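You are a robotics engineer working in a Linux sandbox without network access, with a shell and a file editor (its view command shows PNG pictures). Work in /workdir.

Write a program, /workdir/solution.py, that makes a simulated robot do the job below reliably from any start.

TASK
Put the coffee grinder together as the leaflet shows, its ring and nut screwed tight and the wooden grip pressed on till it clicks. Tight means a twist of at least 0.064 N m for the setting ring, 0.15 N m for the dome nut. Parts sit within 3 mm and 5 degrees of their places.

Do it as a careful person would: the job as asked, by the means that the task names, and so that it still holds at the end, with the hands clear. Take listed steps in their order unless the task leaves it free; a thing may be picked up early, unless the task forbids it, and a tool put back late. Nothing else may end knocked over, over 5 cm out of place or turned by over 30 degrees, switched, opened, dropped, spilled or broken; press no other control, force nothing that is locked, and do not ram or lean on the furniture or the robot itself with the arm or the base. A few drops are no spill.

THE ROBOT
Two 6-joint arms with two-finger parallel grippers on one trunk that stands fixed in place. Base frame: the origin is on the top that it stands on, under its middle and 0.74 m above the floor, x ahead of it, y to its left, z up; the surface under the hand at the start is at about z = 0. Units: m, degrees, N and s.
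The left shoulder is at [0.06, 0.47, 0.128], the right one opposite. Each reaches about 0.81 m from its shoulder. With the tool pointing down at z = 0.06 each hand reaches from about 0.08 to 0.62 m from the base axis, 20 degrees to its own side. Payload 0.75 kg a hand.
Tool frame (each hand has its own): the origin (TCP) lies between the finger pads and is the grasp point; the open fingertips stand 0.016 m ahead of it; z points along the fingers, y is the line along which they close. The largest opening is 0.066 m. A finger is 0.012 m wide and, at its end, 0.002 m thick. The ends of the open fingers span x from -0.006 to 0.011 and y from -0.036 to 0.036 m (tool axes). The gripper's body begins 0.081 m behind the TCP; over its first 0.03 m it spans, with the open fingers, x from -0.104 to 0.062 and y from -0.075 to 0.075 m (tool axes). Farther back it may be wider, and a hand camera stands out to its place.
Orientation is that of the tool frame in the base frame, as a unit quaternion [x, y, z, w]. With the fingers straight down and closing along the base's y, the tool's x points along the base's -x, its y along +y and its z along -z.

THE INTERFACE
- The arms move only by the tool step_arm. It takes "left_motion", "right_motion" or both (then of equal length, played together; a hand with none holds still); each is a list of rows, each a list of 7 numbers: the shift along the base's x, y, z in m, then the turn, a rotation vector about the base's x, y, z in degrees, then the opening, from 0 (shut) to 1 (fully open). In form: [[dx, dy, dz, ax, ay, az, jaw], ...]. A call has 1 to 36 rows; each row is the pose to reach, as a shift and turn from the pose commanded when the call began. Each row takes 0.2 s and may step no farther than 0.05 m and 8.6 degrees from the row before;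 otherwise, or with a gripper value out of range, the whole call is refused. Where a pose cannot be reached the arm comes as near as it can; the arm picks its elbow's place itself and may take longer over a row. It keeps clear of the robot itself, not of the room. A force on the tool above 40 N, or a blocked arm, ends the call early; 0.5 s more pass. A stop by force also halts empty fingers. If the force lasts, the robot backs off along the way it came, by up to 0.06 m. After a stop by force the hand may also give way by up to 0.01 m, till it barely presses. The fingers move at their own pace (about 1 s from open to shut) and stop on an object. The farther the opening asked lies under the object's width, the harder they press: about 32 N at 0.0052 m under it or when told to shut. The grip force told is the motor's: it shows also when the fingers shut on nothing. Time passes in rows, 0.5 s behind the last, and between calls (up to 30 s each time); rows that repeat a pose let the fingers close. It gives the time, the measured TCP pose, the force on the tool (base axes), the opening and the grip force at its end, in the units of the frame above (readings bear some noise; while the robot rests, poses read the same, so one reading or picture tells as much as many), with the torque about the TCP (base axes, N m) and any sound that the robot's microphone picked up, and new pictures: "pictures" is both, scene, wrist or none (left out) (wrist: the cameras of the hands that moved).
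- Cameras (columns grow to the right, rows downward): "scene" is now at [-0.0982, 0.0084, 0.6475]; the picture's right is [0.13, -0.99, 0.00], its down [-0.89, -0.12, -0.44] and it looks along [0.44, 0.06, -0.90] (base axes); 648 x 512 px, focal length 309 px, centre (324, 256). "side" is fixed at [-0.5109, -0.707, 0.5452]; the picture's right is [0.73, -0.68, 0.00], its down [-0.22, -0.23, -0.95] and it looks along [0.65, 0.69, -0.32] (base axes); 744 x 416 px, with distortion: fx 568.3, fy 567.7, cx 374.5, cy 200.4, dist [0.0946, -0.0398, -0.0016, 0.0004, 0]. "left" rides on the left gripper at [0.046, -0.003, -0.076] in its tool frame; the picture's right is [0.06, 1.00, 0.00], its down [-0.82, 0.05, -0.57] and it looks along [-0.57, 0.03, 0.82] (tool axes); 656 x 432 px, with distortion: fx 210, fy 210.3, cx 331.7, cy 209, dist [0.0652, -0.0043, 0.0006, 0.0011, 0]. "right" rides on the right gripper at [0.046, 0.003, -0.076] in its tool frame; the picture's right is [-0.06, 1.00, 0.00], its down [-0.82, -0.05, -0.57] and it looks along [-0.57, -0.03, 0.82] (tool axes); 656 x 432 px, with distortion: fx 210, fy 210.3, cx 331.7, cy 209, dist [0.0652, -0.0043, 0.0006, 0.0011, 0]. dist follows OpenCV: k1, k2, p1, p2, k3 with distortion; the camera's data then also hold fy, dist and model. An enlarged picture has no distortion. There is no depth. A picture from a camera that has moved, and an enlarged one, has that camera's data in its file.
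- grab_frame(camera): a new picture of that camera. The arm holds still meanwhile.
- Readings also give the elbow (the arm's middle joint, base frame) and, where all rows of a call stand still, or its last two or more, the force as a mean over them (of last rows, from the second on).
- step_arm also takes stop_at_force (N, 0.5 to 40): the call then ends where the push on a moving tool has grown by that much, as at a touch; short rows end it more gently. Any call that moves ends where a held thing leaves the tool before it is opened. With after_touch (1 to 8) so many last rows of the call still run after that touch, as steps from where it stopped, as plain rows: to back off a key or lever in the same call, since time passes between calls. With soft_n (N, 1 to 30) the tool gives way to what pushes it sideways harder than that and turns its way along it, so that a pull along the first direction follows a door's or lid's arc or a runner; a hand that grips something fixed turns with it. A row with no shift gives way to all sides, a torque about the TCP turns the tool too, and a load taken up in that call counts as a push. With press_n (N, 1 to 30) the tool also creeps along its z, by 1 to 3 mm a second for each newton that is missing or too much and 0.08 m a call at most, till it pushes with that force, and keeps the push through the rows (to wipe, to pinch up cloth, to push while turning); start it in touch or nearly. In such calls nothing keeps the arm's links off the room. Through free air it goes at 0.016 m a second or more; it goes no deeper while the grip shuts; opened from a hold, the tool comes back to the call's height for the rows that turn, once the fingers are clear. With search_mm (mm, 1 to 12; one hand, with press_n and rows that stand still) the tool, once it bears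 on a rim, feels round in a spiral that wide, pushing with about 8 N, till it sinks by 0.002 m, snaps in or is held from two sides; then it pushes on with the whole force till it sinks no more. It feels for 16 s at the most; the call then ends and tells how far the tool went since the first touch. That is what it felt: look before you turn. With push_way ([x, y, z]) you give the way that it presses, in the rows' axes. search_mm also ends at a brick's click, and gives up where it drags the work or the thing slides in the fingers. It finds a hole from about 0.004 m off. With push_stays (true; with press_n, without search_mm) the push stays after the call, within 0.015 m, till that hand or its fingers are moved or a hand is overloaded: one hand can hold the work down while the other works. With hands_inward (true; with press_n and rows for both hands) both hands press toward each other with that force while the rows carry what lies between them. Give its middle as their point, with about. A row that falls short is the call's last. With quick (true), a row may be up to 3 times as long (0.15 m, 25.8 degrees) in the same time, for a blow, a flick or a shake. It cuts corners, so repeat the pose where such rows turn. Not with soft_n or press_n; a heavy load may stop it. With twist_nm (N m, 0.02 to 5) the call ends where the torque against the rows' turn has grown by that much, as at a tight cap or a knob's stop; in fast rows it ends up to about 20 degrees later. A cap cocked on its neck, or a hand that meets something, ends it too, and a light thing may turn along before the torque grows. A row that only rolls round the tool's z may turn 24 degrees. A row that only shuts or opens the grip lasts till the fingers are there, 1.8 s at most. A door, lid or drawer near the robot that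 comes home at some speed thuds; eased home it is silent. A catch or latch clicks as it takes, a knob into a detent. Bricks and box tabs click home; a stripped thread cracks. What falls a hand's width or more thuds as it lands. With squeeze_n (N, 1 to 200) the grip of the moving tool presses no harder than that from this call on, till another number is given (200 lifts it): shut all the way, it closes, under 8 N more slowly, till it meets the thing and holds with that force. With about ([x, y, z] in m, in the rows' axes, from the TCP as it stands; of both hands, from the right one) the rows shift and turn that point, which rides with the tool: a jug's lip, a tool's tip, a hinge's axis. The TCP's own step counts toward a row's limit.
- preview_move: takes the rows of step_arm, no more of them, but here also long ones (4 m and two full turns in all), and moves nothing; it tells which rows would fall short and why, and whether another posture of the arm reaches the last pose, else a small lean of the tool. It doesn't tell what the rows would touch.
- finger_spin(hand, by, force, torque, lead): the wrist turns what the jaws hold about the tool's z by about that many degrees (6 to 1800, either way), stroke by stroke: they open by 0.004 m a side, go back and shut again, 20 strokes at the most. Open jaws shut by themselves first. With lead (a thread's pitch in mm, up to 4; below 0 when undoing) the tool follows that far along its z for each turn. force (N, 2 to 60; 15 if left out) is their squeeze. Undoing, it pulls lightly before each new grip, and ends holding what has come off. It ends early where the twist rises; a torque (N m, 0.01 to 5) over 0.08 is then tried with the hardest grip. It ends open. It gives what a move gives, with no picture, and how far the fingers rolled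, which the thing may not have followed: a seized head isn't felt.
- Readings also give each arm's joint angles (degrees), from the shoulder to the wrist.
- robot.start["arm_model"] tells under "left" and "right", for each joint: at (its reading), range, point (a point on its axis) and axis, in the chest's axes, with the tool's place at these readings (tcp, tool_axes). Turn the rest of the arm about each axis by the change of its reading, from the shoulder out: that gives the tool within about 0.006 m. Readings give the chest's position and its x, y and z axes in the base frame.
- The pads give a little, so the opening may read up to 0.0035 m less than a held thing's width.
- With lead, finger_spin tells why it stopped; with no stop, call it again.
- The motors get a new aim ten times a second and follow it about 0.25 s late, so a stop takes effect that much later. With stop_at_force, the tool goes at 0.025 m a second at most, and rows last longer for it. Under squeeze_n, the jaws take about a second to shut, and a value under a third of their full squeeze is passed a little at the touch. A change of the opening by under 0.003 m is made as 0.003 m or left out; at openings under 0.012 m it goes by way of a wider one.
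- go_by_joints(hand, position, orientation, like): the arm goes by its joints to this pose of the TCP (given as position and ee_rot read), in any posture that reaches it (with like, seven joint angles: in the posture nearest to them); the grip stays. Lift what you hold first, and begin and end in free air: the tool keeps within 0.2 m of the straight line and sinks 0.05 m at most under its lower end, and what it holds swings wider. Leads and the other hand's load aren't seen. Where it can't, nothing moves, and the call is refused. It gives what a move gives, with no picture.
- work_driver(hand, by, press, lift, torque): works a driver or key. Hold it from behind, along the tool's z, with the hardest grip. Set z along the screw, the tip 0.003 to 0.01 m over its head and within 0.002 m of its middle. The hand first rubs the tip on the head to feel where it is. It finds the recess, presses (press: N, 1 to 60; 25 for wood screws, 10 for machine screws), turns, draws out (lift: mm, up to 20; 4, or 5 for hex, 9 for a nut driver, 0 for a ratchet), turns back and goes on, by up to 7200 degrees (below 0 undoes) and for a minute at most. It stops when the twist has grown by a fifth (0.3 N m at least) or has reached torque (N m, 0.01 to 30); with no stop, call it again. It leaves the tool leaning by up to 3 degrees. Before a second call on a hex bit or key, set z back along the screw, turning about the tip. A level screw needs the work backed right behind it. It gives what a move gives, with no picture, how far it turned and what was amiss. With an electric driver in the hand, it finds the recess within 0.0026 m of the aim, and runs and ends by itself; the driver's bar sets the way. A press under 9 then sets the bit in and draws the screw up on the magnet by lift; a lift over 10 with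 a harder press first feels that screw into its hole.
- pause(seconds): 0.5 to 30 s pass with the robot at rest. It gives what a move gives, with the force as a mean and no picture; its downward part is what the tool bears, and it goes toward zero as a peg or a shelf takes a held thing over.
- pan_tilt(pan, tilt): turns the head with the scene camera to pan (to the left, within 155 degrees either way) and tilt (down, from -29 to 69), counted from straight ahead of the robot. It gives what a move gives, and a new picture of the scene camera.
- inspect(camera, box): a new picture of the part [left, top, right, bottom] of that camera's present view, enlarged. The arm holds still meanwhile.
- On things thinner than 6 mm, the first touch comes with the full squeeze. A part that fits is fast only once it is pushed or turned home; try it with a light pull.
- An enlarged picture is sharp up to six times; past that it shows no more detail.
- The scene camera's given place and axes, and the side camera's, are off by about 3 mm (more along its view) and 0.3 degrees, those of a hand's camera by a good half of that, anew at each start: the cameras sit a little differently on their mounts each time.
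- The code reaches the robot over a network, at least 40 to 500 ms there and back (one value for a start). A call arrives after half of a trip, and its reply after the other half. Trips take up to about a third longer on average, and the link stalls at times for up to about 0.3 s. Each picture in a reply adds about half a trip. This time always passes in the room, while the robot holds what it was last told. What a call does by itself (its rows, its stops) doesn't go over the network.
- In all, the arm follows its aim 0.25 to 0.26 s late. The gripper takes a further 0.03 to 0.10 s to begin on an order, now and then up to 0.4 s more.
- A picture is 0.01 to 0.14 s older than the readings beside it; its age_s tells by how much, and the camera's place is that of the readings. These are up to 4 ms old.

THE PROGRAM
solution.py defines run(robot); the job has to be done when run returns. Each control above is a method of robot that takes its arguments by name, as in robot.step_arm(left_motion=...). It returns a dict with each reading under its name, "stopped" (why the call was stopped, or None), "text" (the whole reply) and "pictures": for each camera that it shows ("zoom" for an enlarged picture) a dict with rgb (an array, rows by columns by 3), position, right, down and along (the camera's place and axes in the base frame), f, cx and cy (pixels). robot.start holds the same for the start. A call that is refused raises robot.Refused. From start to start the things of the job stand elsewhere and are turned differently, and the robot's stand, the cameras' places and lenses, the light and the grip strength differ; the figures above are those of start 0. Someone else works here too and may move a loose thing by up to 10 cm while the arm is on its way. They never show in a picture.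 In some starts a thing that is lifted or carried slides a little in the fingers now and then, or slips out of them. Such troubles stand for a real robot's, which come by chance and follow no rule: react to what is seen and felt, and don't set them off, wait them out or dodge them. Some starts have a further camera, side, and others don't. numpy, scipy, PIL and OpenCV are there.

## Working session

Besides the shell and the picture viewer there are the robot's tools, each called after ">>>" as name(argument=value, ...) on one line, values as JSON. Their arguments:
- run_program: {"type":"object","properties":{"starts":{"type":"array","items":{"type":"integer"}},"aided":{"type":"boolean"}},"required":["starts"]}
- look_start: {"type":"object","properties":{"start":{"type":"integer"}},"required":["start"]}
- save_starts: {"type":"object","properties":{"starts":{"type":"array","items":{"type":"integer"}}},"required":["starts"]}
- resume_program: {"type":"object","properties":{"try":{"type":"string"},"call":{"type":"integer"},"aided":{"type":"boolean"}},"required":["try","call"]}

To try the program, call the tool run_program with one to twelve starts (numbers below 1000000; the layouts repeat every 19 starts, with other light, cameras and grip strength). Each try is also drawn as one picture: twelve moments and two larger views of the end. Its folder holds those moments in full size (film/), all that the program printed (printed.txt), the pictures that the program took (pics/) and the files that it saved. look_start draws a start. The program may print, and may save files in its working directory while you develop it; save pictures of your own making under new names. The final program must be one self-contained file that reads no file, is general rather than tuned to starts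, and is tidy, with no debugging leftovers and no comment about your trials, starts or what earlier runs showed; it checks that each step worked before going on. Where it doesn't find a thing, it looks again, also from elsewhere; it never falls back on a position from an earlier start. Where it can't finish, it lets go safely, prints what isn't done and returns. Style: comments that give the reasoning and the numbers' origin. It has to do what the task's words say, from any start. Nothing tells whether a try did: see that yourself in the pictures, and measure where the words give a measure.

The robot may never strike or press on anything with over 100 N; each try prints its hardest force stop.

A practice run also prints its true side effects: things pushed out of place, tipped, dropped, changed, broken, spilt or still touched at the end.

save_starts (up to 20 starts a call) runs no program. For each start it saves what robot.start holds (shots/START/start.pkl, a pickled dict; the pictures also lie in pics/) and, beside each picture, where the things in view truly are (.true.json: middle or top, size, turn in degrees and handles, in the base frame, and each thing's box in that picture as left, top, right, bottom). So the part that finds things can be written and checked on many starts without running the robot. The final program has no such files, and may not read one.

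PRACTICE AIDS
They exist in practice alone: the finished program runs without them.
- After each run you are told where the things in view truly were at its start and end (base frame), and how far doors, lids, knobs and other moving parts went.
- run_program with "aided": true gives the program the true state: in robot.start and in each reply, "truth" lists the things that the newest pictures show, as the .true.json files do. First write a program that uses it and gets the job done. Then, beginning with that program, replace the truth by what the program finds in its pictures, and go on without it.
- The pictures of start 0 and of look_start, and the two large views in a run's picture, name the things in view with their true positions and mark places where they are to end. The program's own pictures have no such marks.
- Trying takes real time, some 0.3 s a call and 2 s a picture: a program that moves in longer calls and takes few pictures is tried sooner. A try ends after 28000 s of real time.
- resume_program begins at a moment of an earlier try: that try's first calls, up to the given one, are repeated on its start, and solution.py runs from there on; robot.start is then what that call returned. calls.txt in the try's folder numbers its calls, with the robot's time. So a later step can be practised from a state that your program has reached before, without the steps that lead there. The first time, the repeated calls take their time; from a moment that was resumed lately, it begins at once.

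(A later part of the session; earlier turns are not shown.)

View /workdir/runs/002_start0/pics/003_zoom.png

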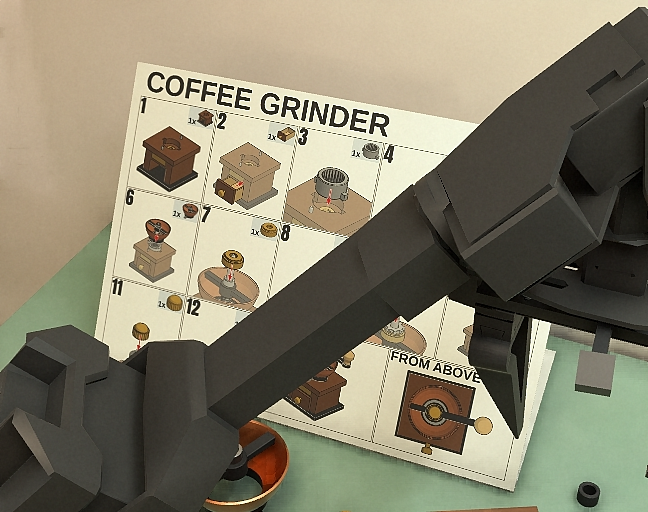

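View /workdir/runs/002_start0/film.png

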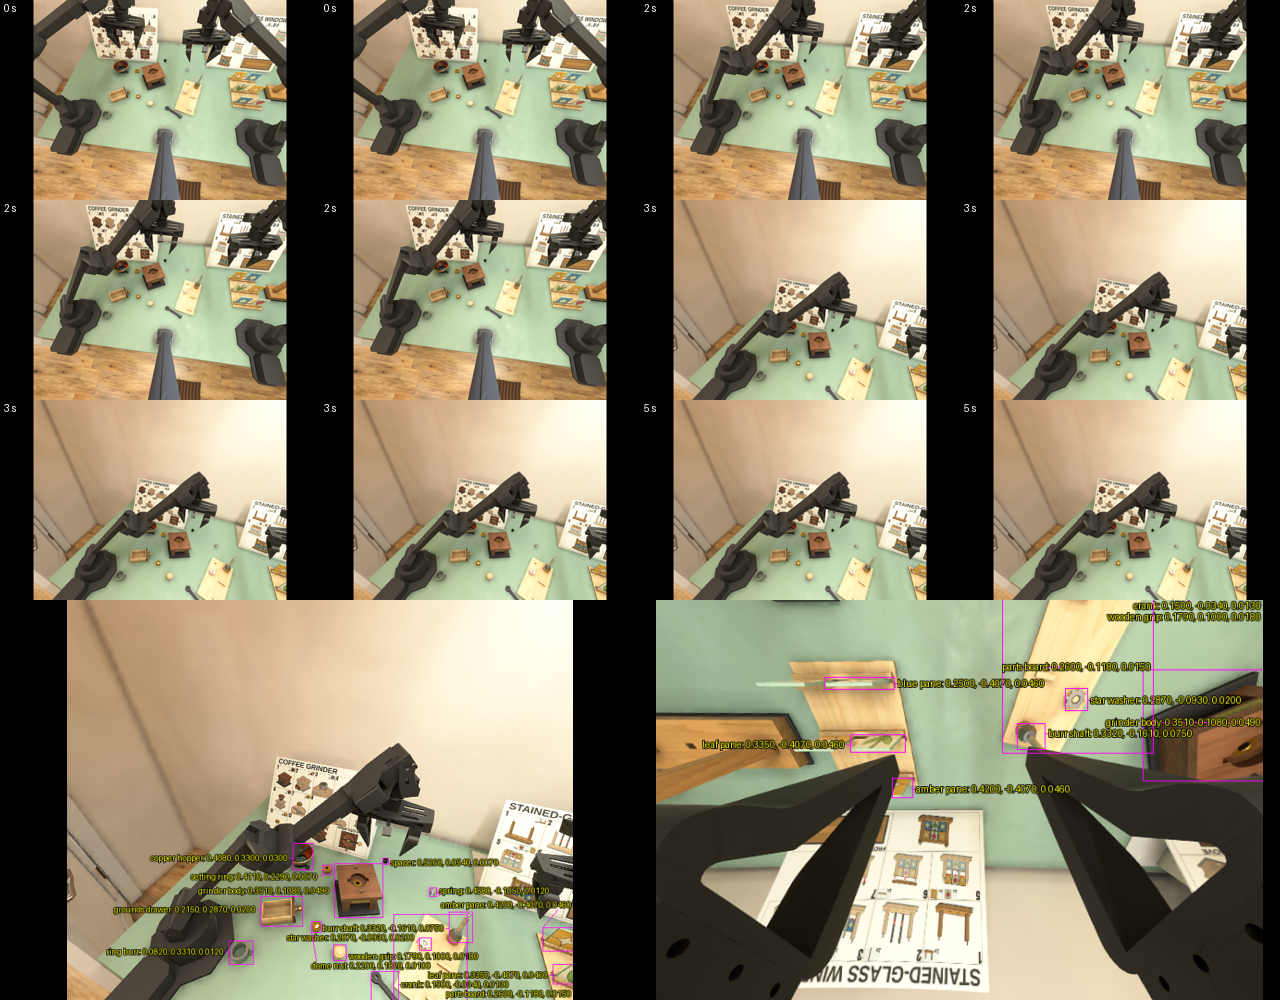

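```bash
cd /workdir; cat > solution.py <<'EOF'
import numpy as np, pickle
from PIL import Image
from scipy.spatial.transform import Rotation as Rot
def run(robot):
    n=16
    L=[[0.0*(i+1)/n,0.5*(i+1)/n,0.0,0,0,0,1] for i in range(n)]
    R=[[0.0*(i+1)/n,-0.35*(i+1)/n,0.0,0,0,0,1] for i in range(n)]
    r=robot.step_arm(left_motion=L,right_motion=R)
    r=robot.pan_tilt(pan=24,tilt=36)
    p=r['pictures']['scene']
    def proj(X):
        d=np.array(X)-p['position']; z=d@p['along']
        return p['cx']+p['f']*(d@p['right'])/z, p['cy']+p['f']*(d@p['down'])/z
    u,v=proj([0.593,0.327,0.133])
    r=robot.inspect(camera='scene',box=[int(u-75),int(v-60),int(u+75),int(v+65)])
    r=robot.pan_tilt(pan=10,tilt=55)
    p=r['pictures']['scene']
    for X in ([0.351,0.108,0.049],[0.215,0.287,0.02],[0.082,0.331,0.012],[0.408,0.3,0.03],[0.3,-0.12,0.04],[0.19,0.05,0.02]):
        u,v=proj(X)
        r=robot.inspect(camera='scene',box=[int(u-54),int(v-43),int(u+54),int(v+42)])
    # wrist camera in front of the leaflet
    L=[[0.1*(i+1)/n,-0.36*(i+1)/n,-0.05*(i+1)/n,0,-25*(i+1)/n,0,1] for i in range(n)]
    r=robot.step_arm(left_motion=L,pictures='wrist')
    print(r['text'])
    p=r['pictures']['left']
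    u,v=proj([0.593,0.327,0.133]); print(u,v)
    r=robot.inspect(camera='left',box=[int(u-160),int(v-110),int(u+160),int(v+110)])
EOF
```

```text
(no output)
```

>>> run_program(starts=[0])

```text
start 0: the program ran to its end; ended at 13 s after 12 calls; force stops 0; side effects: none; picture: runs/003_start0/film.png
truly, at the start (base frame, m): grinder body middle [0.351, 0.108, 0.049], turned -63.0 degrees; grounds drawer middle [0.215, 0.287, 0.02], turned 30.0 degrees; ring burr middle [0.082, 0.331, 0.012], turned -63.0 degrees; burr shaft middle [0.332, -0.161, 0.075], turned -104.0 degrees; spring middle [0.458, -0.105, 0.012], turned 55.0 degrees; copper hopper middle [0.408, 0.33, 0.03], turned -23.0 degrees; star washer middle [0.287, -0.093, 0.02], turned -104.0 degrees; spacer middle [0.526, 0.054, 0.007], turned -111.0 degrees; crank middle [0.15, -0.034, 0.013], turned -118.0 degrees; setting ring middle [0.411, 0.229, 0.007], turned 106.0 degrees; dome nut middle [0.22, 0.182, 0.01], turned 87.0 degrees; wooden grip middle [0.179, 0.1, 0.018], turned 140.0 degrees; parts board middle [0.26, -0.118, 0.015], turned -104.0 degrees; grinder leaflet middle [0.593, 0.327, 0.133], turned -88.0 degrees; blue pane middle [0.25, -0.407, 0.046], turned -90.0 degrees; leaf pane middle [0.335, -0.407, 0.046], turned -90.0 degrees
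truly, at the end (base frame, m): grinder body middle [0.351, 0.108, 0.049], turned -63.0 degrees; grounds drawer middle [0.215, 0.287, 0.02], turned 30.0 degrees; ring burr middle [0.082, 0.331, 0.012], turned -63.0 degrees; burr shaft middle [0.332, -0.161, 0.075], turned -104.0 degrees; spring middle [0.458, -0.105, 0.012], turned 55.0 degrees; copper hopper middle [0.408, 0.33, 0.03], turned -23.0 degrees; star washer middle [0.287, -0.093, 0.02], turned -104.0 degrees; spacer middle [0.526, 0.054, 0.007], turned -111.0 degrees; crank middle [0.15, -0.034, 0.013], turned -118.0 degrees; setting ring middle [0.411, 0.229, 0.007], turned 106.0 degrees; dome nut middle [0.22, 0.182, 0.01], turned 87.0 degrees; wooden grip middle [0.179, 0.1, 0.018], turned 140.0 degrees; blue pane middle [0.25, -0.407, 0.046], turned -90.0 degrees; tulip pane middle [0.25, -0.493, 0.046], turned -90.0 degrees; grinder leaflet middle [0.593, 0.327, 0.133], turned -88.0 degrees; leaf pane middle [0.335, -0.407, 0.046], turned -90.0 degrees
t: 12.3
left_position: [0.395, 0.334, 0.2534]
left_ee_rot: [0.0, 0.978, 0.0, 0.209]
left_contact_force: [-3.6, 2.0, -2.6]
left_wrist_torque: [0.05, 0.16, 0.05]
left_grip_width: 0.066
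left_grip_force: 0.1
left_joint angles: [28.3, -13.5, 0.0, 103.0, -11.9, 69.4, 30.4]
left_elbow: [0.049, 0.4759, 0.434]
right_position: [0.2779, -0.4439, 0.2912]
right_ee_rot: [0.001, 1.0, 0.003, -0.005]
right_contact_force: [1.3, -0.2, 1.6]
right_wrist_torque: [0.03, -0.09, -0.02]
right_grip_width: 0.066
right_grip_force: 0.1
right_joint angles: [6.5, -24.7, 0.0, 102.1, 0.3, 103.2, 6.7]
right_elbow: [-0.011, -0.4781, 0.4249]
left joints allow a turn about the tool's z of: [200.0, -140.0]
chest position: [0.0001, -0.0001, 0.1279]
chest axes: [[1.0, 0.0, 0.0], [0.0, 1.0, 0.0], [0.0, 0.0, 1.0]]
head pan, tilt: [10.0, 55.0]
321.35197106871357 204.1568651028373
```

```bash
cd /workdir; ls runs/003_start0/pics/*.png; python3 - <<'EOF'
from PIL import Image
import glob
fs=sorted(glob.glob('runs/003_start0/pics/*zoom.png'))
Image.open(fs[0]).resize((1296,1080),Image.LANCZOS).save('pics/a.png')
im=Image.open(fs[-1]); print(im.size)
im.rotate(180).resize((im.size[0]*2,im.size[1]*2),Image.LANCZOS).save('pics/b.png')
W=Image.new('RGB',(648*3,512*2))
for i,f in enumerate(fs[1:7]): W.paste(Image.open(f),((i%3)*648,(i//3)*512))
W.save('pics/c.png')
EOF
```

```text
runs/003_start0/pics/000_left.png
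runs/003_start0/pics/000_right.png
runs/003_start0/pics/000_scene.png
runs/003_start0/pics/000_side.png
runs/003_start0/pics/002_scene.png
runs/003_start0/pics/003_zoom.png
runs/003_start0/pics/004_scene.png
runs/003_start0/pics/005_zoom.png
runs/003_start0/pics/006_zoom.png
runs/003_start0/pics/007_zoom.png
runs/003_start0/pics/008_zoom.png
runs/003_start0/pics/009_zoom.png
runs/003_start0/pics/010_zoom.png
runs/003_start0/pics/011_left.png
runs/003_start0/pics/013_zoom.png
(656, 437)
```

View /workdir/pics/a.png

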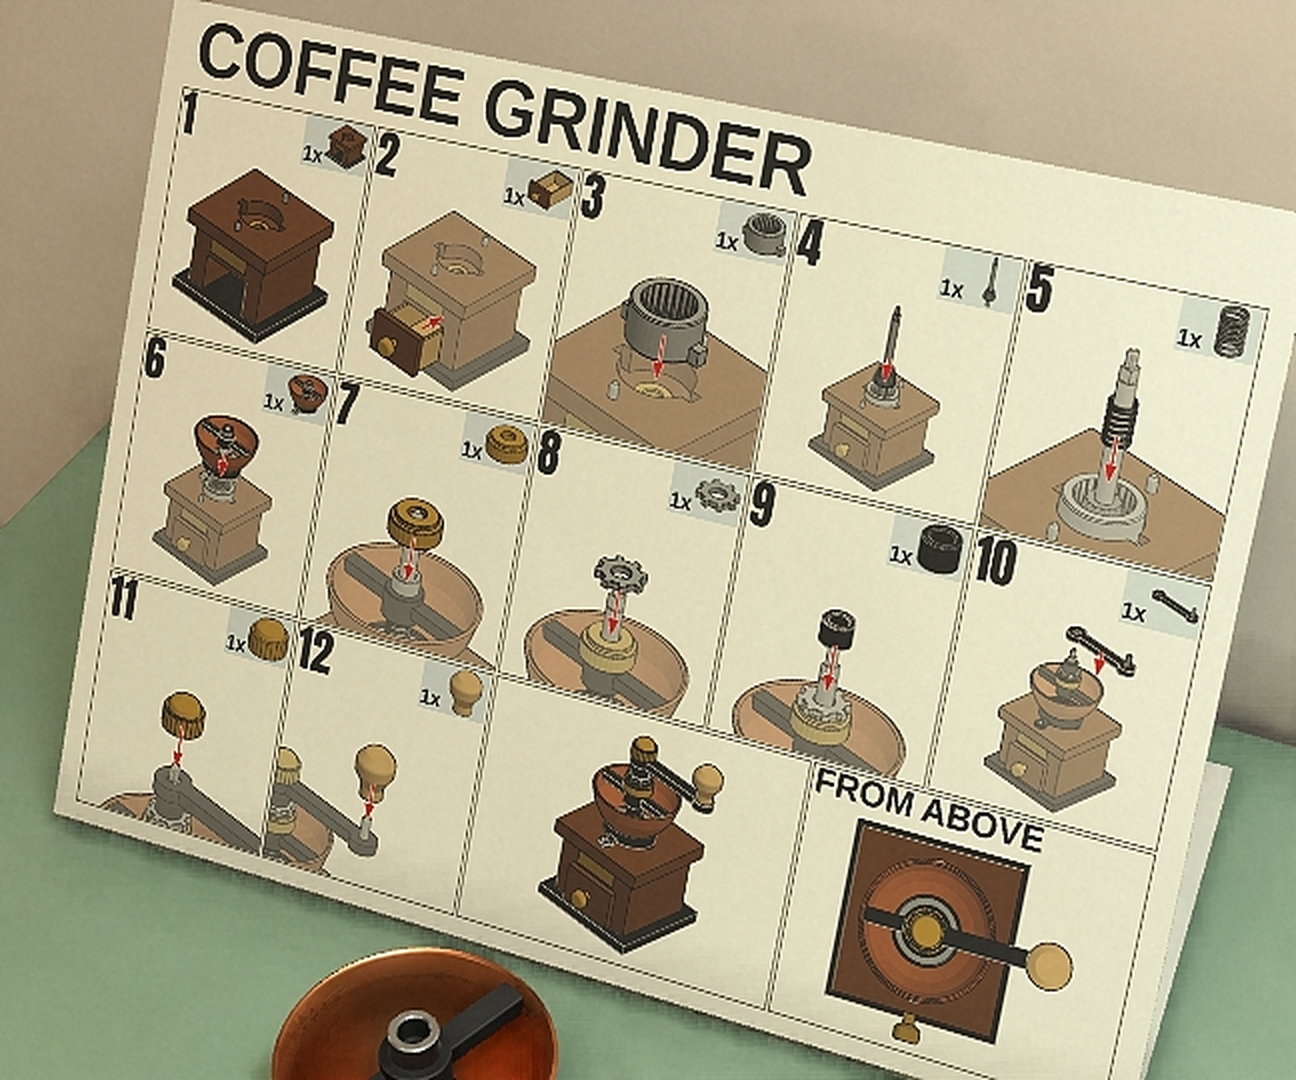

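View /workdir/pics/c.png

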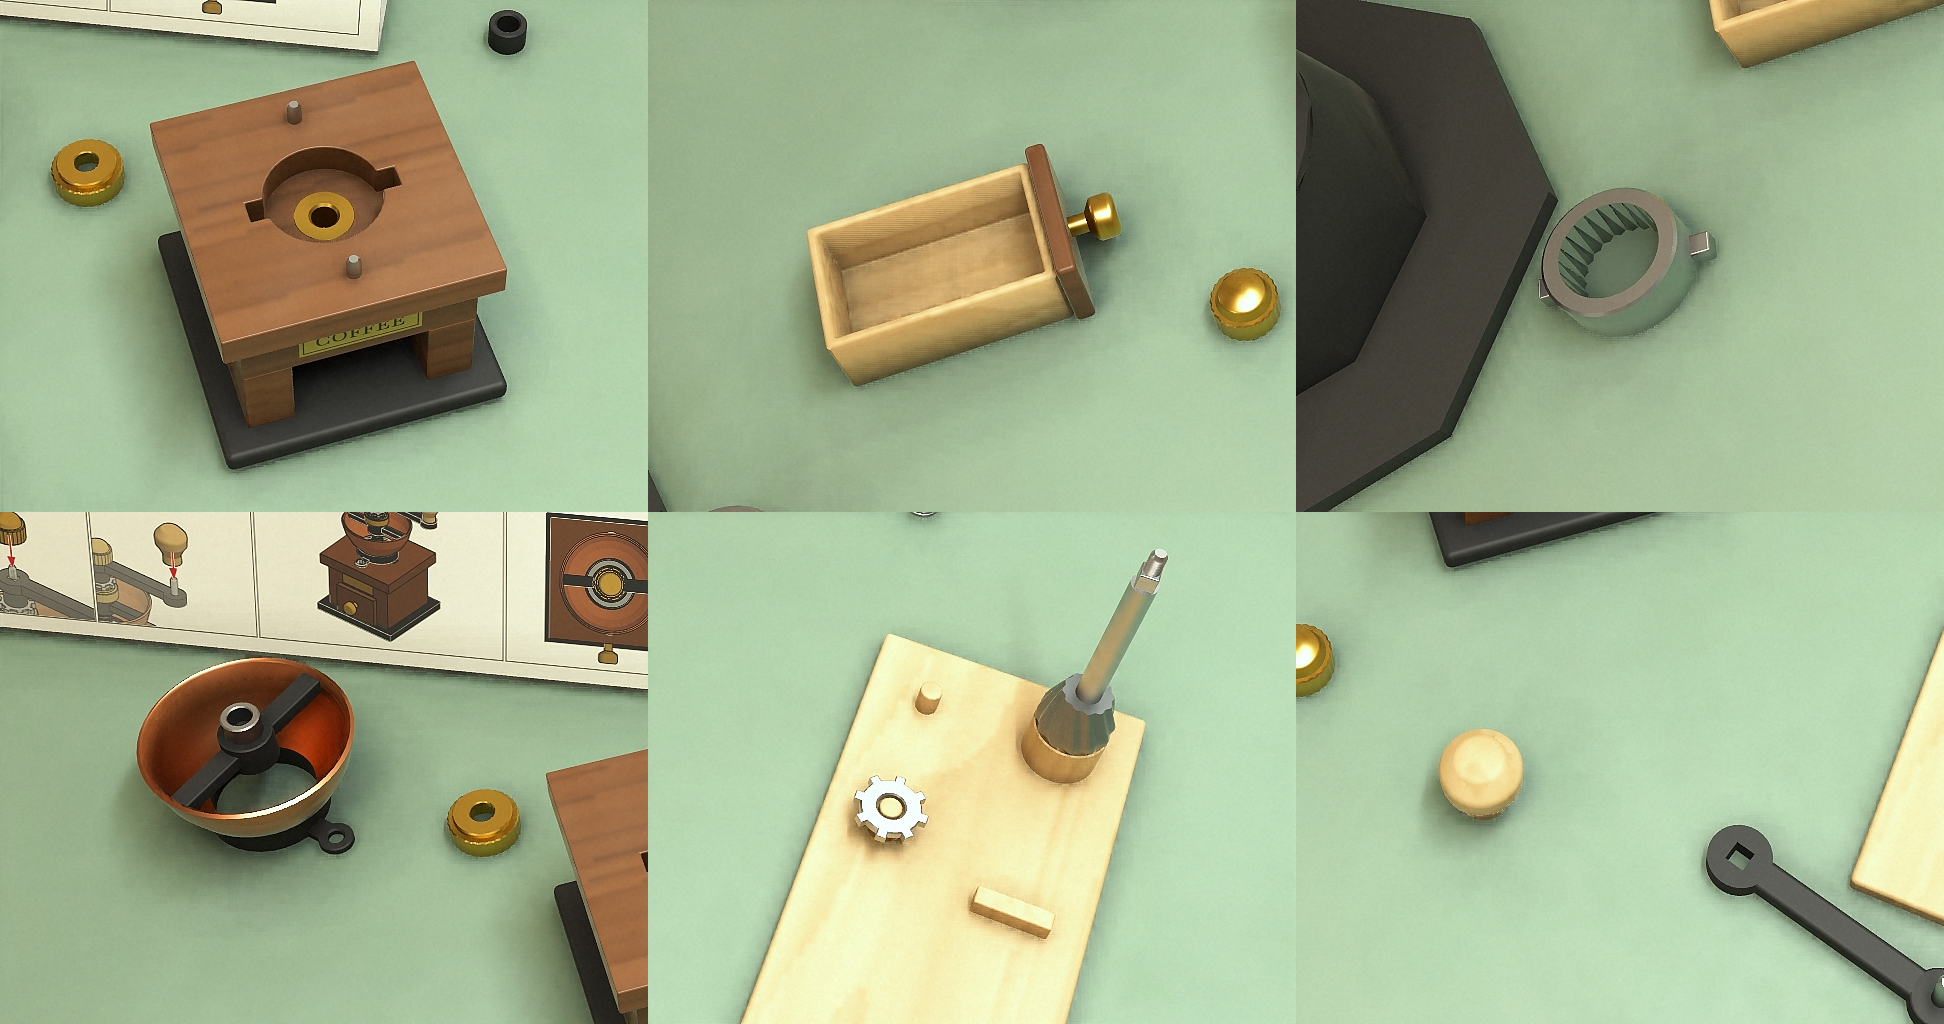

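```bash
cd /workdir; python3 - <<'EOF'
from PIL import Image, ImageDraw
import pickle
W=Image.new('RGB',(480*4,330*5))
for s in range(19):
    d=pickle.load(open(f'shots/{s}/start.pkl','rb'))
    im=Image.fromarray(d['pictures']['scene']['rgb'])
    p=d['pictures']['scene']
    print(s,im.size,p['f'],p['position'],d['head pan, tilt'],list(d['pictures']),d['pictures']['left']['rgb'].shape,d['pictures']['left']['f'],d['left_position'],d['right_position'],d['arm_model']['left']['point'][1],d['chest position'])
    im=im.crop((40,40,600,425)).resize((480,330),Image.LANCZOS)
    ImageDraw.Draw(im).text((4,4),str(s),fill=(255,0,0))
    W.paste(im,((s%4)*480,(s//4)*330))
W.save('pics/a.png')
EOF
```

```text
0 (648, 512) 309.4 [-0.0982  0.0084  0.6475] [7.8, 63.6] ['scene', 'right', 'left', 'side'] (432, 656, 3) 210.0 [0.2992, 0.1906, 0.3026] [0.2752, -0.0915, 0.2892] [0.06, 0.47, 0.0] [0.0001, -0.0001, 0.1279]
1 (648, 512) 304.8 [-0.1007  0.018   0.6471] [16.8, 64.0] ['scene', 'right', 'left', 'side'] (432, 656, 3) 210.0 [0.305, 0.1805, 0.2639] [0.3434, -0.0881, 0.2624] [0.06, 0.47, 0.0] [0.0, -0.0, 0.128]
2 (648, 512) 276.0 [-0.0952  0.0202  0.6528] [17.3, 58.9] ['scene', 'right', 'left', 'side'] (432, 656, 3) 210.0 [0.3471, 0.0725, 0.2622] [0.3964, -0.4696, 0.2569] [0.06, 0.47, 0.0] [-0.0002, 0.0001, 0.1279]
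3 (648, 512) 312.2 [-0.0953  0.0111  0.6505] [9.7, 60.9] ['scene', 'right', 'left', 'side'] (432, 656, 3) 210.0 [0.3293, 0.1319, 0.2624] [0.3021, -0.1841, 0.2639] [0.06, 0.47, 0.0] [-0.0002, 0.0001, 0.128]
4 (648, 512) 281.6 [-0.101   0.0083  0.645 ] [8.0, 65.9] ['scene', 'right', 'left', 'side'] (432, 656, 3) 210.0 [0.3323, 0.1234, 0.2625] [0.3371, -0.1087, 0.2625] [0.06, 0.47, 0.0] [-0.0, 0.0, 0.128]
5 (648, 512) 260.6 [-0.1042  0.0159  0.6439] [15.9, 67.1] ['scene', 'right', 'left', 'side'] (432, 656, 3) 210.0 [0.3401, 0.0991, 0.2622] [0.3212, -0.1488, 0.2635] [0.06, 0.47, 0.0] [-0.0, -0.0, 0.128]
6 (648, 512) 319.1 [-0.0943  0.0009  0.6507] [0.8, 60.8] ['scene', 'right', 'left', 'side'] (432, 656, 3) 210.0 [0.3428, 0.0905, 0.2622] [0.3177, -0.1563, 0.2632] [0.06, 0.47, 0.0] [-0.0001, 0.0, 0.1281]
7 (648, 512) 316.8 [-0.0937  0.0126  0.6524] [10.7, 59.3] ['scene', 'right', 'left', 'side'] (432, 656, 3) 210.0 [0.3031, 0.1839, 0.2638] [0.2788, -0.0805, 0.3036] [0.06, 0.47, 0.0] [-0.0, -0.0, 0.1279]
8 (648, 512) 304.0 [-0.0931  0.021   0.6553] [17.4, 56.8] ['scene', 'right', 'left', 'side'] (432, 656, 3) 210.0 [0.3339, 0.1197, 0.2627] [0.3217, -0.1477, 0.2635] [0.06, 0.47, 0.0] [-0.0001, -0.0001, 0.128]
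9 (648, 512) 272.2 [-0.103   0.0166  0.6449] [16.2, 66.1] ['scene', 'right', 'left', 'side'] (432, 656, 3) 210.0 [0.3436, 0.0882, 0.262] [0.3225, -0.1474, 0.2632] [0.06, 0.47, 0.0] [-0.0001, 0.0001, 0.1281]
10 (648, 512) 260.4 [-0.0911  0.0225  0.6582] [18.1, 54.6] ['scene', 'right', 'left', 'side'] (432, 656, 3) 210.0 [0.2968, 0.2953, 0.3008] [0.3004, -0.4697, 0.3269] [0.06, 0.47, 0.0] [-0.0002, -0.0, 0.128]
11 (648, 512) 328.3 [-0.0936  0.003   0.6514] [2.6, 60.2] ['scene', 'right', 'left', 'side'] (432, 656, 3) 210.0 [0.2775, 0.0868, 0.289] [0.329, -0.1314, 0.2634] [0.06, 0.47, 0.0] [0.0001, -0.0001, 0.1281]
12 (648, 512) 257.4 [-0.093   0.0126  0.6532] [10.6, 58.6] ['scene', 'right', 'left', 'side'] (432, 656, 3) 210.0 [0.3362, 0.1135, 0.262] [0.3114, -0.168, 0.2636] [0.06, 0.47, 0.0] [0.0, -0.0001, 0.128]
13 (648, 512) 244.2 [-0.1053  0.0223  0.6447] [22.2, 66.2] ['scene', 'right', 'left', 'side'] (432, 656, 3) 210.0 [0.3429, 0.4866, 0.3177] [0.3005, -0.47, 0.3261] [0.06, 0.47, 0.0] [0.0, -0.0001, 0.1278]
14 (648, 512) 258.6 [-0.0936  0.0259  0.6566] [21.3, 55.8] ['scene', 'right', 'left', 'side'] (432, 656, 3) 210.0 [0.3106, 0.1709, 0.2635] [0.3284, -0.1326, 0.2632] [0.06, 0.47, 0.0] [-0.0, -0.0001, 0.1281]
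15 (648, 512) 250.2 [-0.0965  0.0096  0.6492] [8.5, 62.1] ['scene', 'right', 'left', 'side'] (432, 656, 3) 210.0 [0.3091, 0.1745, 0.2851] [0.3464, -0.0769, 0.2612] [0.06, 0.47, 0.0] [-0.0, -0.0, 0.1281]
16 (648, 512) 260.8 [-0.0901 -0.0033  0.6551] [-2.7, 57.0] ['scene', 'right', 'left', 'side'] (432, 656, 3) 210.0 [0.3157, 0.1616, 0.2944] [0.323, -0.1453, 0.263] [0.06, 0.47, 0.0] [-0.0001, -0.0002, 0.128]
17 (648, 512) 266.2 [-0.0918  0.02    0.6565] [16.3, 55.9] ['scene', 'right', 'left', 'side'] (432, 656, 3) 210.0 [0.3212, 0.269, 0.2645] [0.2886, -0.0309, 0.2616] [0.06, 0.47, 0.0] [0.0001, 0.0, 0.128]
18 (648, 512) 332.4 [-0.0984  0.0067  0.647 ] [6.2, 64.0] ['scene', 'right', 'left', 'side'] (432, 656, 3) 210.0 [0.3402, 0.1001, 0.2626] [0.3205, -0.1502, 0.2632] [0.06, 0.47, 0.0] [-0.0003, 0.0, 0.1281]
```

View /workdir/pics/a.png

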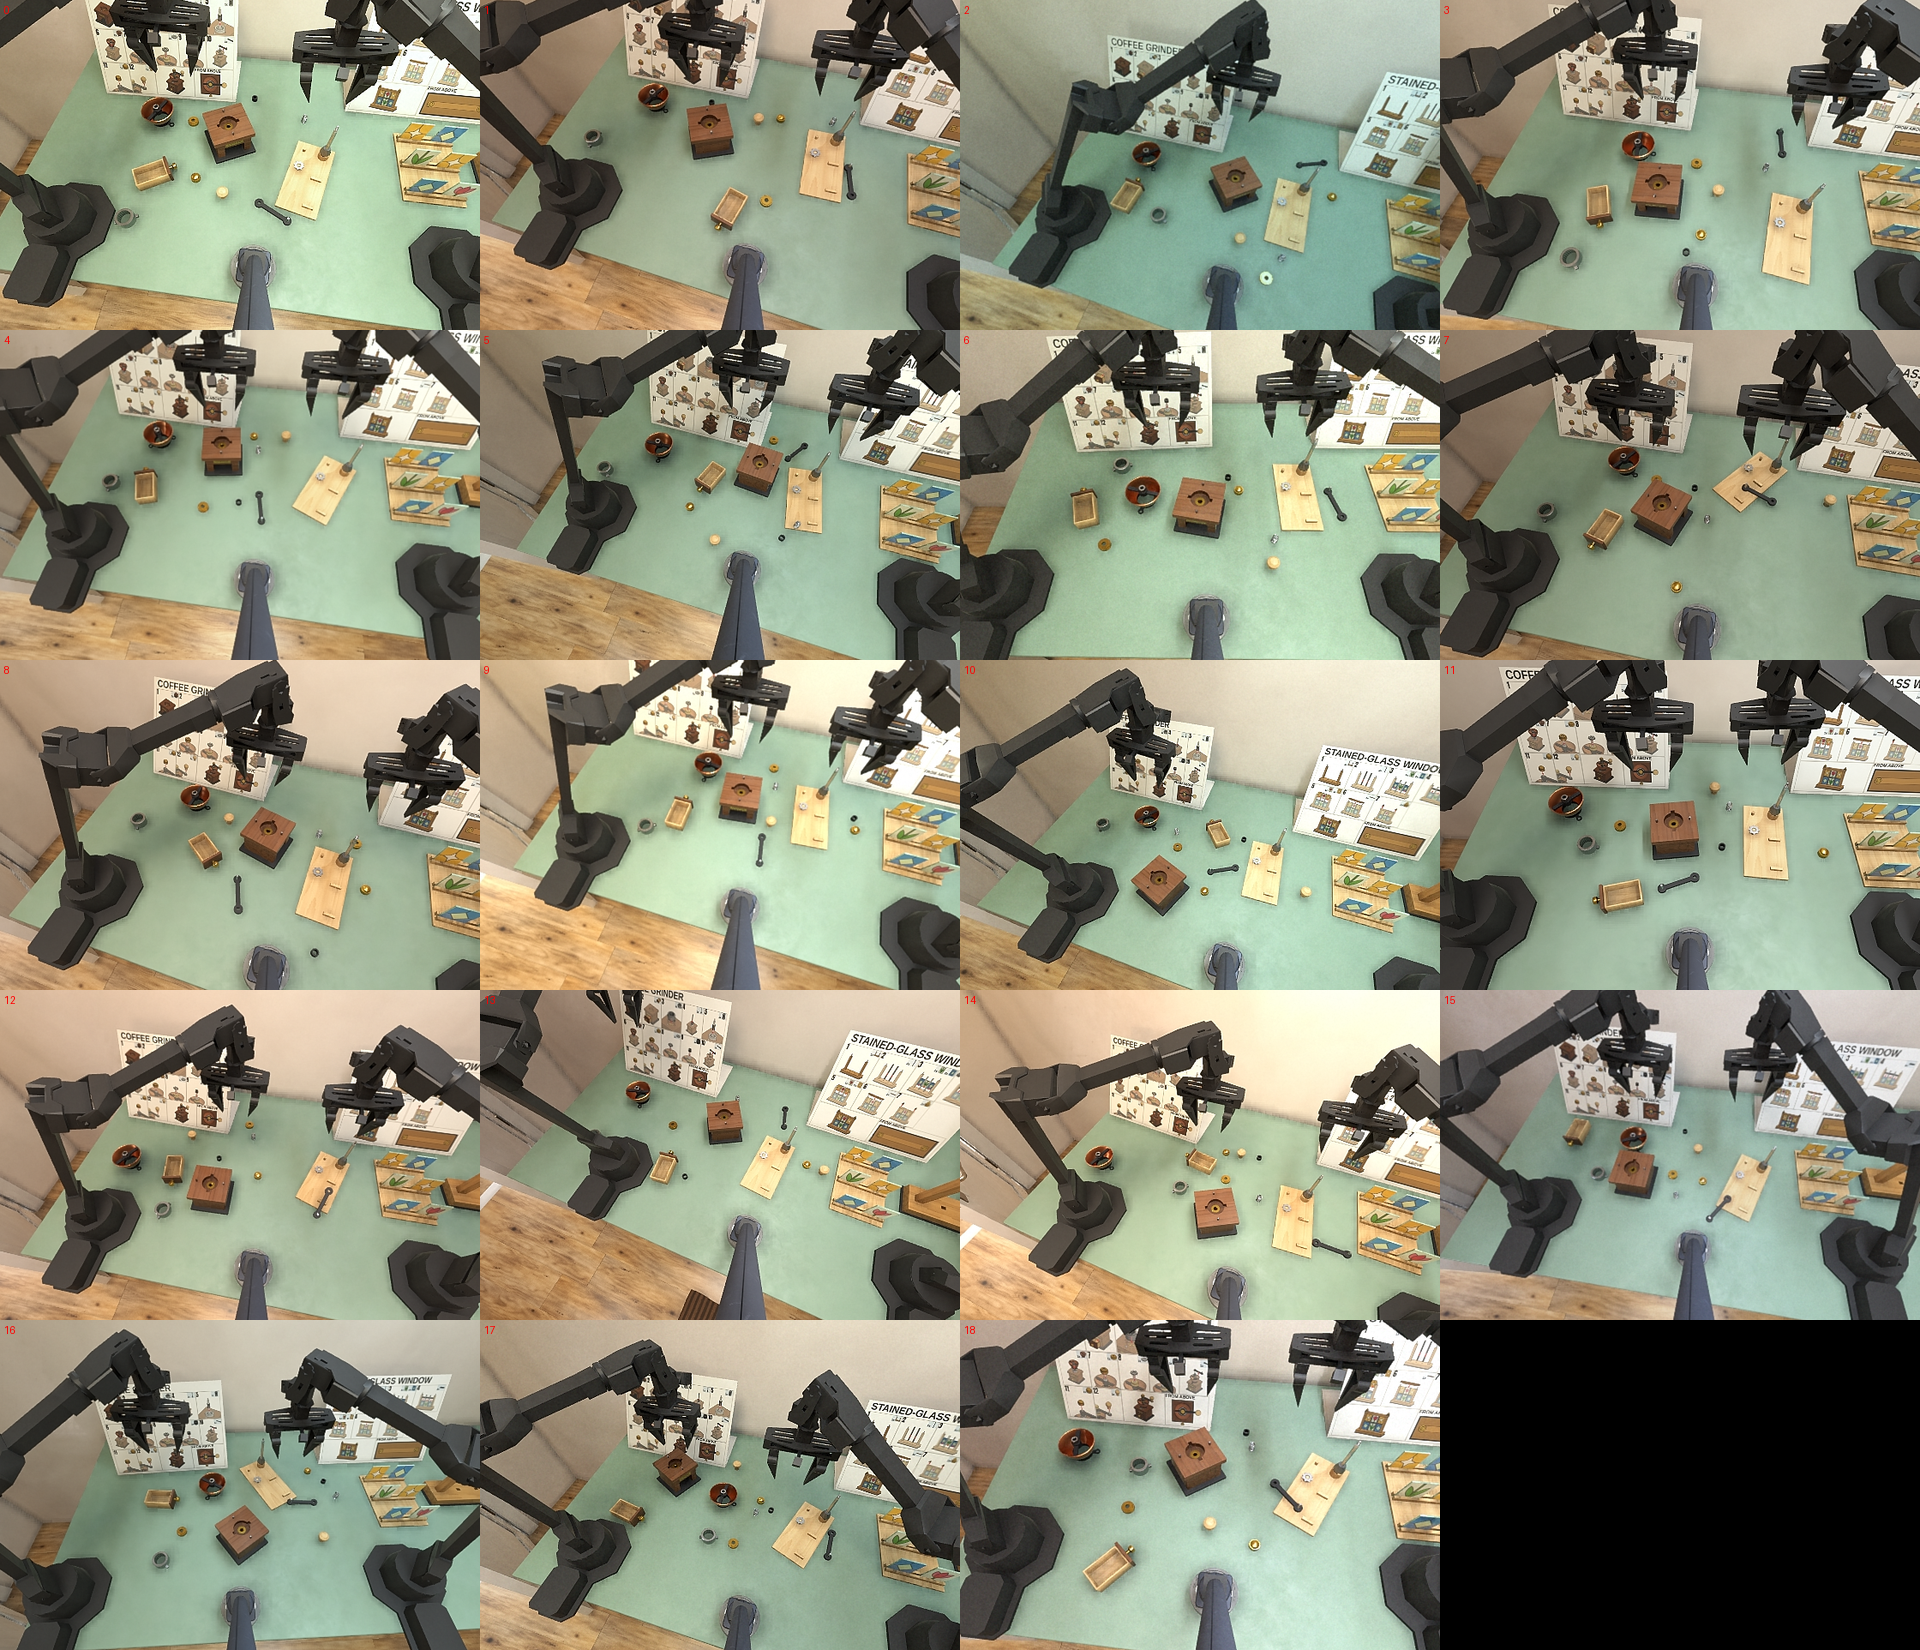

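```bash
mkdir -p /workdir/dev; cd /workdir/dev; cat > xlib.py <<'EOF'
import numpy as np, pickle, time, os
from scipy.spatial.transform import Rotation as Rot
SIGN={'left':-1,'right':1}
SH={'left':np.array([0.06,0.47,0.128]),'right':np.array([0.06,-0.47,0.128])}
def Rz(a):
    c,s=np.cos(a),np.sin(a); return np.array([[c,-s,0],[s,c,0],[0,0,1.]])
def Ry(a):
    c,s=np.cos(a),np.sin(a); return np.array([[c,0,s],[0,1.,0],[-s,0,c]])
def Rx(a):
    c,s=np.cos(a),np.sin(a); return np.array([[1.,0,0],[0,c,-s],[0,s,c]])
rad=np.radians; deg=np.degrees
TL=0.1997
def fk(h,q):
    s=SIGN[h]; A=Rz(s*q[0]); B=A@Ry(q[1]+q[2])
    w=SH[h]+A@Ry(q[1])@[0.06,0,0.3]+B@[0,0,0.3]
    R=B@Rz(s*q[3])@Ry(q[4])@Rz(s*q[5])
    return w+TL*R[:,2],R
def ik(h,p,R):
    s=SIGN[h]; w=p-TL*R[:,2]-SH[h]
    psi=np.arctan2(w[1],w[0]); r=np.hypot(w[0],w[1]); d=np.linalg.norm(w)
    a=np.hypot(0.06,0.3); b=0.3; off=np.arctan2(0.06,0.3)
    c=(d*d-a*a-b*b)/(2*a*b)
    if abs(c)>1: return None
    e=np.arccos(c); up=np.arctan2(r,w[2])-np.arctan2(b*np.sin(e),a+b*np.cos(e))
    q2=up-off; q3=e+off
    M=(Rz(psi)@Ry(q2+q3)).T@R
    q5=np.arccos(np.clip(M[2,2],-1,1)); q4=np.arctan2(M[1,2],M[0,2]); q6=np.arctan2(M[2,1],-M[2,0])
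    return np.array([s*psi,q2,q3,s*q4,q5,s*q6])
def down(yaw=0,tilt=0):
    # yaw: heading that tool -x points to; tilt: fingers lean toward the heading
    return Rz(rad(yaw))@Ry(rad(180-tilt))
class X:
    def __init__(s,robot):
        s.r=robot; s.last=robot.start; s.log=[]; s.cmd={}; s.jaw={'left':1,'right':1}
        for h in SIGN: s.cmd[h]=s.pose(h)
        s.t0=time.time()
    def pose(s,h):
        return np.array(s.last[h+'_position']),Rot.from_quat(s.last[h+'_ee_rot']).as_matrix()
    def q(s,h):
        q=s.last[h+'_joint angles']; return rad([q[0],q[1],q[3],q[4],q[5],q[6]])
    def call(s,name,tag='',**k):
        t=time.time()
        r=getattr(s.r,name)(**k)
        if 'left_position' in r: s.last=r
        s.log.append(dict(name=name,tag=tag,args=k,reply=r,state={a:b for a,b in s.last.items() if a not in('pictures','arm_model')},cmd=dict(s.cmd),dt=time.time()-t))
        return r
    def to(s,h,p,R=None,jaw=None,step=0.03,astep=8,hold=0,tag='',**k):
        p0,R0=s.cmd[h]; p=np.array(p,float)
        if R is None: R=R0
        if jaw is not None: s.jaw[h]=jaw
        rv=Rot.from_matrix(R@R0.T).as_rotvec(degrees=True); d=p-p0
        n=int(max(1,np.ceil(np.linalg.norm(d)/step),np.ceil(np.linalg.norm(rv)/astep)))
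        rows=[[*map(float,d*(i+1)/n),*map(float,rv*(i+1)/n),s.jaw[h]] for i in range(n)]
        rows+=[rows[-1]]*hold
        s.cmd[h]=(p,R)
        r=s.call('step_arm',tag=tag,**{h+'_motion':rows},**k)
        if r['stopped'] or 'reach' in r['text']: print('!!',tag,r['stopped'],[l for l in r['text'].split('\n') if 'reach' in l])
        return r
    def save(s,name='log.pkl'):
        pickle.dump(s.log,open(name,'wb')); print('real',time.time()-s.t0)
def proj(p,X):
    d=np.array(X)-p['position']; z=d@p['along']
    return p['cx']+p['f']*(d@p['right'])/z, p['cy']+p['f']*(d@p['down'])/z
EOF
cat > e1.py <<'EOF'
def run(robot):
    x=X(robot); h='left'
    R=down(-45)
    p=np.array([0.33,0.2,0.2])
    x.to(h,p,R,tag='go')
    x.call('pause',seconds=2,tag='pause')
    x.call('pause',seconds=5,tag='pause')
    for ax in (Rz(rad(-45))[:,0],Rz(rad(-45))[:,1],np.array([0,0,1.])):
        for k in [1,2,3,4,6,8,10,12,11,10,9,8,6,4,2,0,-2,-4,0]:
            x.to(h,p+ax*k*0.001,R,tag='s%d'%k)
    for k in [0.5,1,2,3,4,3.5,3,2,1,0,-1,0]:
        x.to(h,p,Rz(rad(k))@R,tag='r%.1f'%k)
    for k in [0.5,1,2,3,4,3.5,3,2,1,0,-1,0]:
        x.to(h,p,R@Rx(rad(k)),tag='rx%.1f'%k)
    x.call('grab_frame',camera='left')
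    x.call('inspect',camera='left',box=[200,100,400,250])
    x.call('inspect',camera='scene',box=[200,100,400,250])
    x.save()
EOF
cat xlib.py e1.py > ../solution.py
```

```text
(no output)
```

>>> run_program(starts=[0,19])

```text
start 0: the program ran to its end; ended at 79 s after 87 calls; force stops 0; side effects: none; picture: runs/004_start0/film.png
truly, at the start (base frame, m): grinder body middle [0.351, 0.108, 0.049], turned -63.0 degrees; grounds drawer middle [0.215, 0.287, 0.02], turned 30.0 degrees; ring burr middle [0.082, 0.331, 0.012], turned -63.0 degrees; burr shaft middle [0.332, -0.161, 0.075], turned -104.0 degrees; spring middle [0.458, -0.105, 0.012], turned 55.0 degrees; copper hopper middle [0.408, 0.33, 0.03], turned -23.0 degrees; star washer middle [0.287, -0.093, 0.02], turned -104.0 degrees; spacer middle [0.526, 0.054, 0.007], turned -111.0 degrees; crank middle [0.15, -0.034, 0.013], turned -118.0 degrees; setting ring middle [0.411, 0.229, 0.007], turned 106.0 degrees; dome nut middle [0.22, 0.182, 0.01], turned 87.0 degrees; wooden grip middle [0.179, 0.1, 0.018], turned 140.0 degrees; parts board middle [0.26, -0.118, 0.015], turned -104.0 degrees; grinder leaflet middle [0.593, 0.327, 0.133], turned -88.0 degrees; blue pane middle [0.25, -0.407, 0.046], turned -90.0 degrees; leaf pane middle [0.335, -0.407, 0.046], turned -90.0 degrees
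truly, at the end (base frame, m): grinder body middle [0.351, 0.108, 0.049], turned -63.0 degrees; grounds drawer middle [0.215, 0.287, 0.02], turned 30.0 degrees; ring burr middle [0.082, 0.331, 0.012], turned -63.0 degrees; burr shaft middle [0.332, -0.161, 0.075], turned -104.0 degrees; spring middle [0.458, -0.105, 0.012], turned 55.0 degrees; copper hopper middle [0.408, 0.33, 0.03], turned -23.0 degrees; star washer middle [0.287, -0.093, 0.02], turned -104.0 degrees; spacer middle [0.526, 0.054, 0.007], turned -111.0 degrees; crank middle [0.15, -0.034, 0.013], turned -118.0 degrees; setting ring middle [0.411, 0.229, 0.007], turned 106.0 degrees; dome nut middle [0.22, 0.182, 0.01], turned 87.0 degrees; wooden grip middle [0.179, 0.1, 0.018], turned 140.0 degrees; parts board middle [0.26, -0.118, 0.015], turned -104.0 degrees; grinder leaflet middle [0.593, 0.327, 0.133], turned -88.0 degrees; blue pane middle [0.25, -0.407, 0.046], turned -90.0 degrees; leaf pane middle [0.335, -0.407, 0.046], turned -90.0 degrees
real 81.69138264656067

start 19: the program ran to its end; ended at 74 s after 87 calls; force stops 0; side effects: none; picture: runs/004_start19/film.png
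truly, at the start (base frame, m): grinder body middle [0.351, 0.108, 0.049], turned -63.0 degrees; grounds drawer middle [0.215, 0.287, 0.02], turned 30.0 degrees; ring burr middle [0.082, 0.331, 0.012], turned -63.0 degrees; burr shaft middle [0.332, -0.161, 0.075], turned -104.0 degrees; spring middle [0.458, -0.105, 0.012], turned 55.0 degrees; copper hopper middle [0.408, 0.33, 0.03], turned -23.0 degrees; star washer middle [0.287, -0.093, 0.02], turned -104.0 degrees; spacer middle [0.526, 0.054, 0.007], turned -111.0 degrees; crank middle [0.15, -0.034, 0.013], turned -118.0 degrees; setting ring middle [0.411, 0.229, 0.007], turned 106.0 degrees; dome nut middle [0.22, 0.182, 0.01], turned 87.0 degrees; wooden grip middle [0.179, 0.1, 0.018], turned 140.0 degrees; parts board middle [0.26, -0.118, 0.015], turned -104.0 degrees; leaf pane middle [0.335, -0.407, 0.046], turned -90.0 degrees; grinder leaflet middle [0.593, 0.327, 0.133], turned -88.0 degrees; blue pane middle [0.25, -0.407, 0.046], turned -90.0 degrees
truly, at the end (base frame, m): grinder body middle [0.351, 0.108, 0.049], turned -63.0 degrees; grounds drawer middle [0.215, 0.287, 0.02], turned 30.0 degrees; ring burr middle [0.082, 0.331, 0.012], turned -63.0 degrees; burr shaft middle [0.332, -0.161, 0.075], turned -104.0 degrees; spring middle [0.458, -0.105, 0.012], turned 55.0 degrees; copper hopper middle [0.408, 0.33, 0.03], turned -23.0 degrees; star washer middle [0.287, -0.093, 0.02], turned -104.0 degrees; spacer middle [0.526, 0.054, 0.007], turned -111.0 degrees; crank middle [0.15, -0.034, 0.013], turned -118.0 degrees; setting ring middle [0.411, 0.229, 0.007], turned 106.0 degrees; dome nut middle [0.22, 0.182, 0.01], turned 87.0 degrees; wooden grip middle [0.179, 0.1, 0.018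], turned 140.0 degrees; parts board middle [0.26, -0.118, 0.015], turned -104.0 degrees; grinder leaflet middle [0.593, 0.327, 0.133], turned -88.0 degrees; leaf pane middle [0.335, -0.407, 0.046], turned -90.0 degrees; blue pane middle [0.25, -0.407, 0.046], turned -90.0 degrees
real 77.19128727912903
```

```bash
cd /workdir; ls runs/*/ | tail -20
```

```text
printed.txt
solution.py

runs/004_start0/:
calls.txt
film
film.png
log.pkl
pics
printed.txt
solution.py

runs/004_start19/:
calls.txt
film
film.png
log.pkl
pics
printed.txt
solution.py
```

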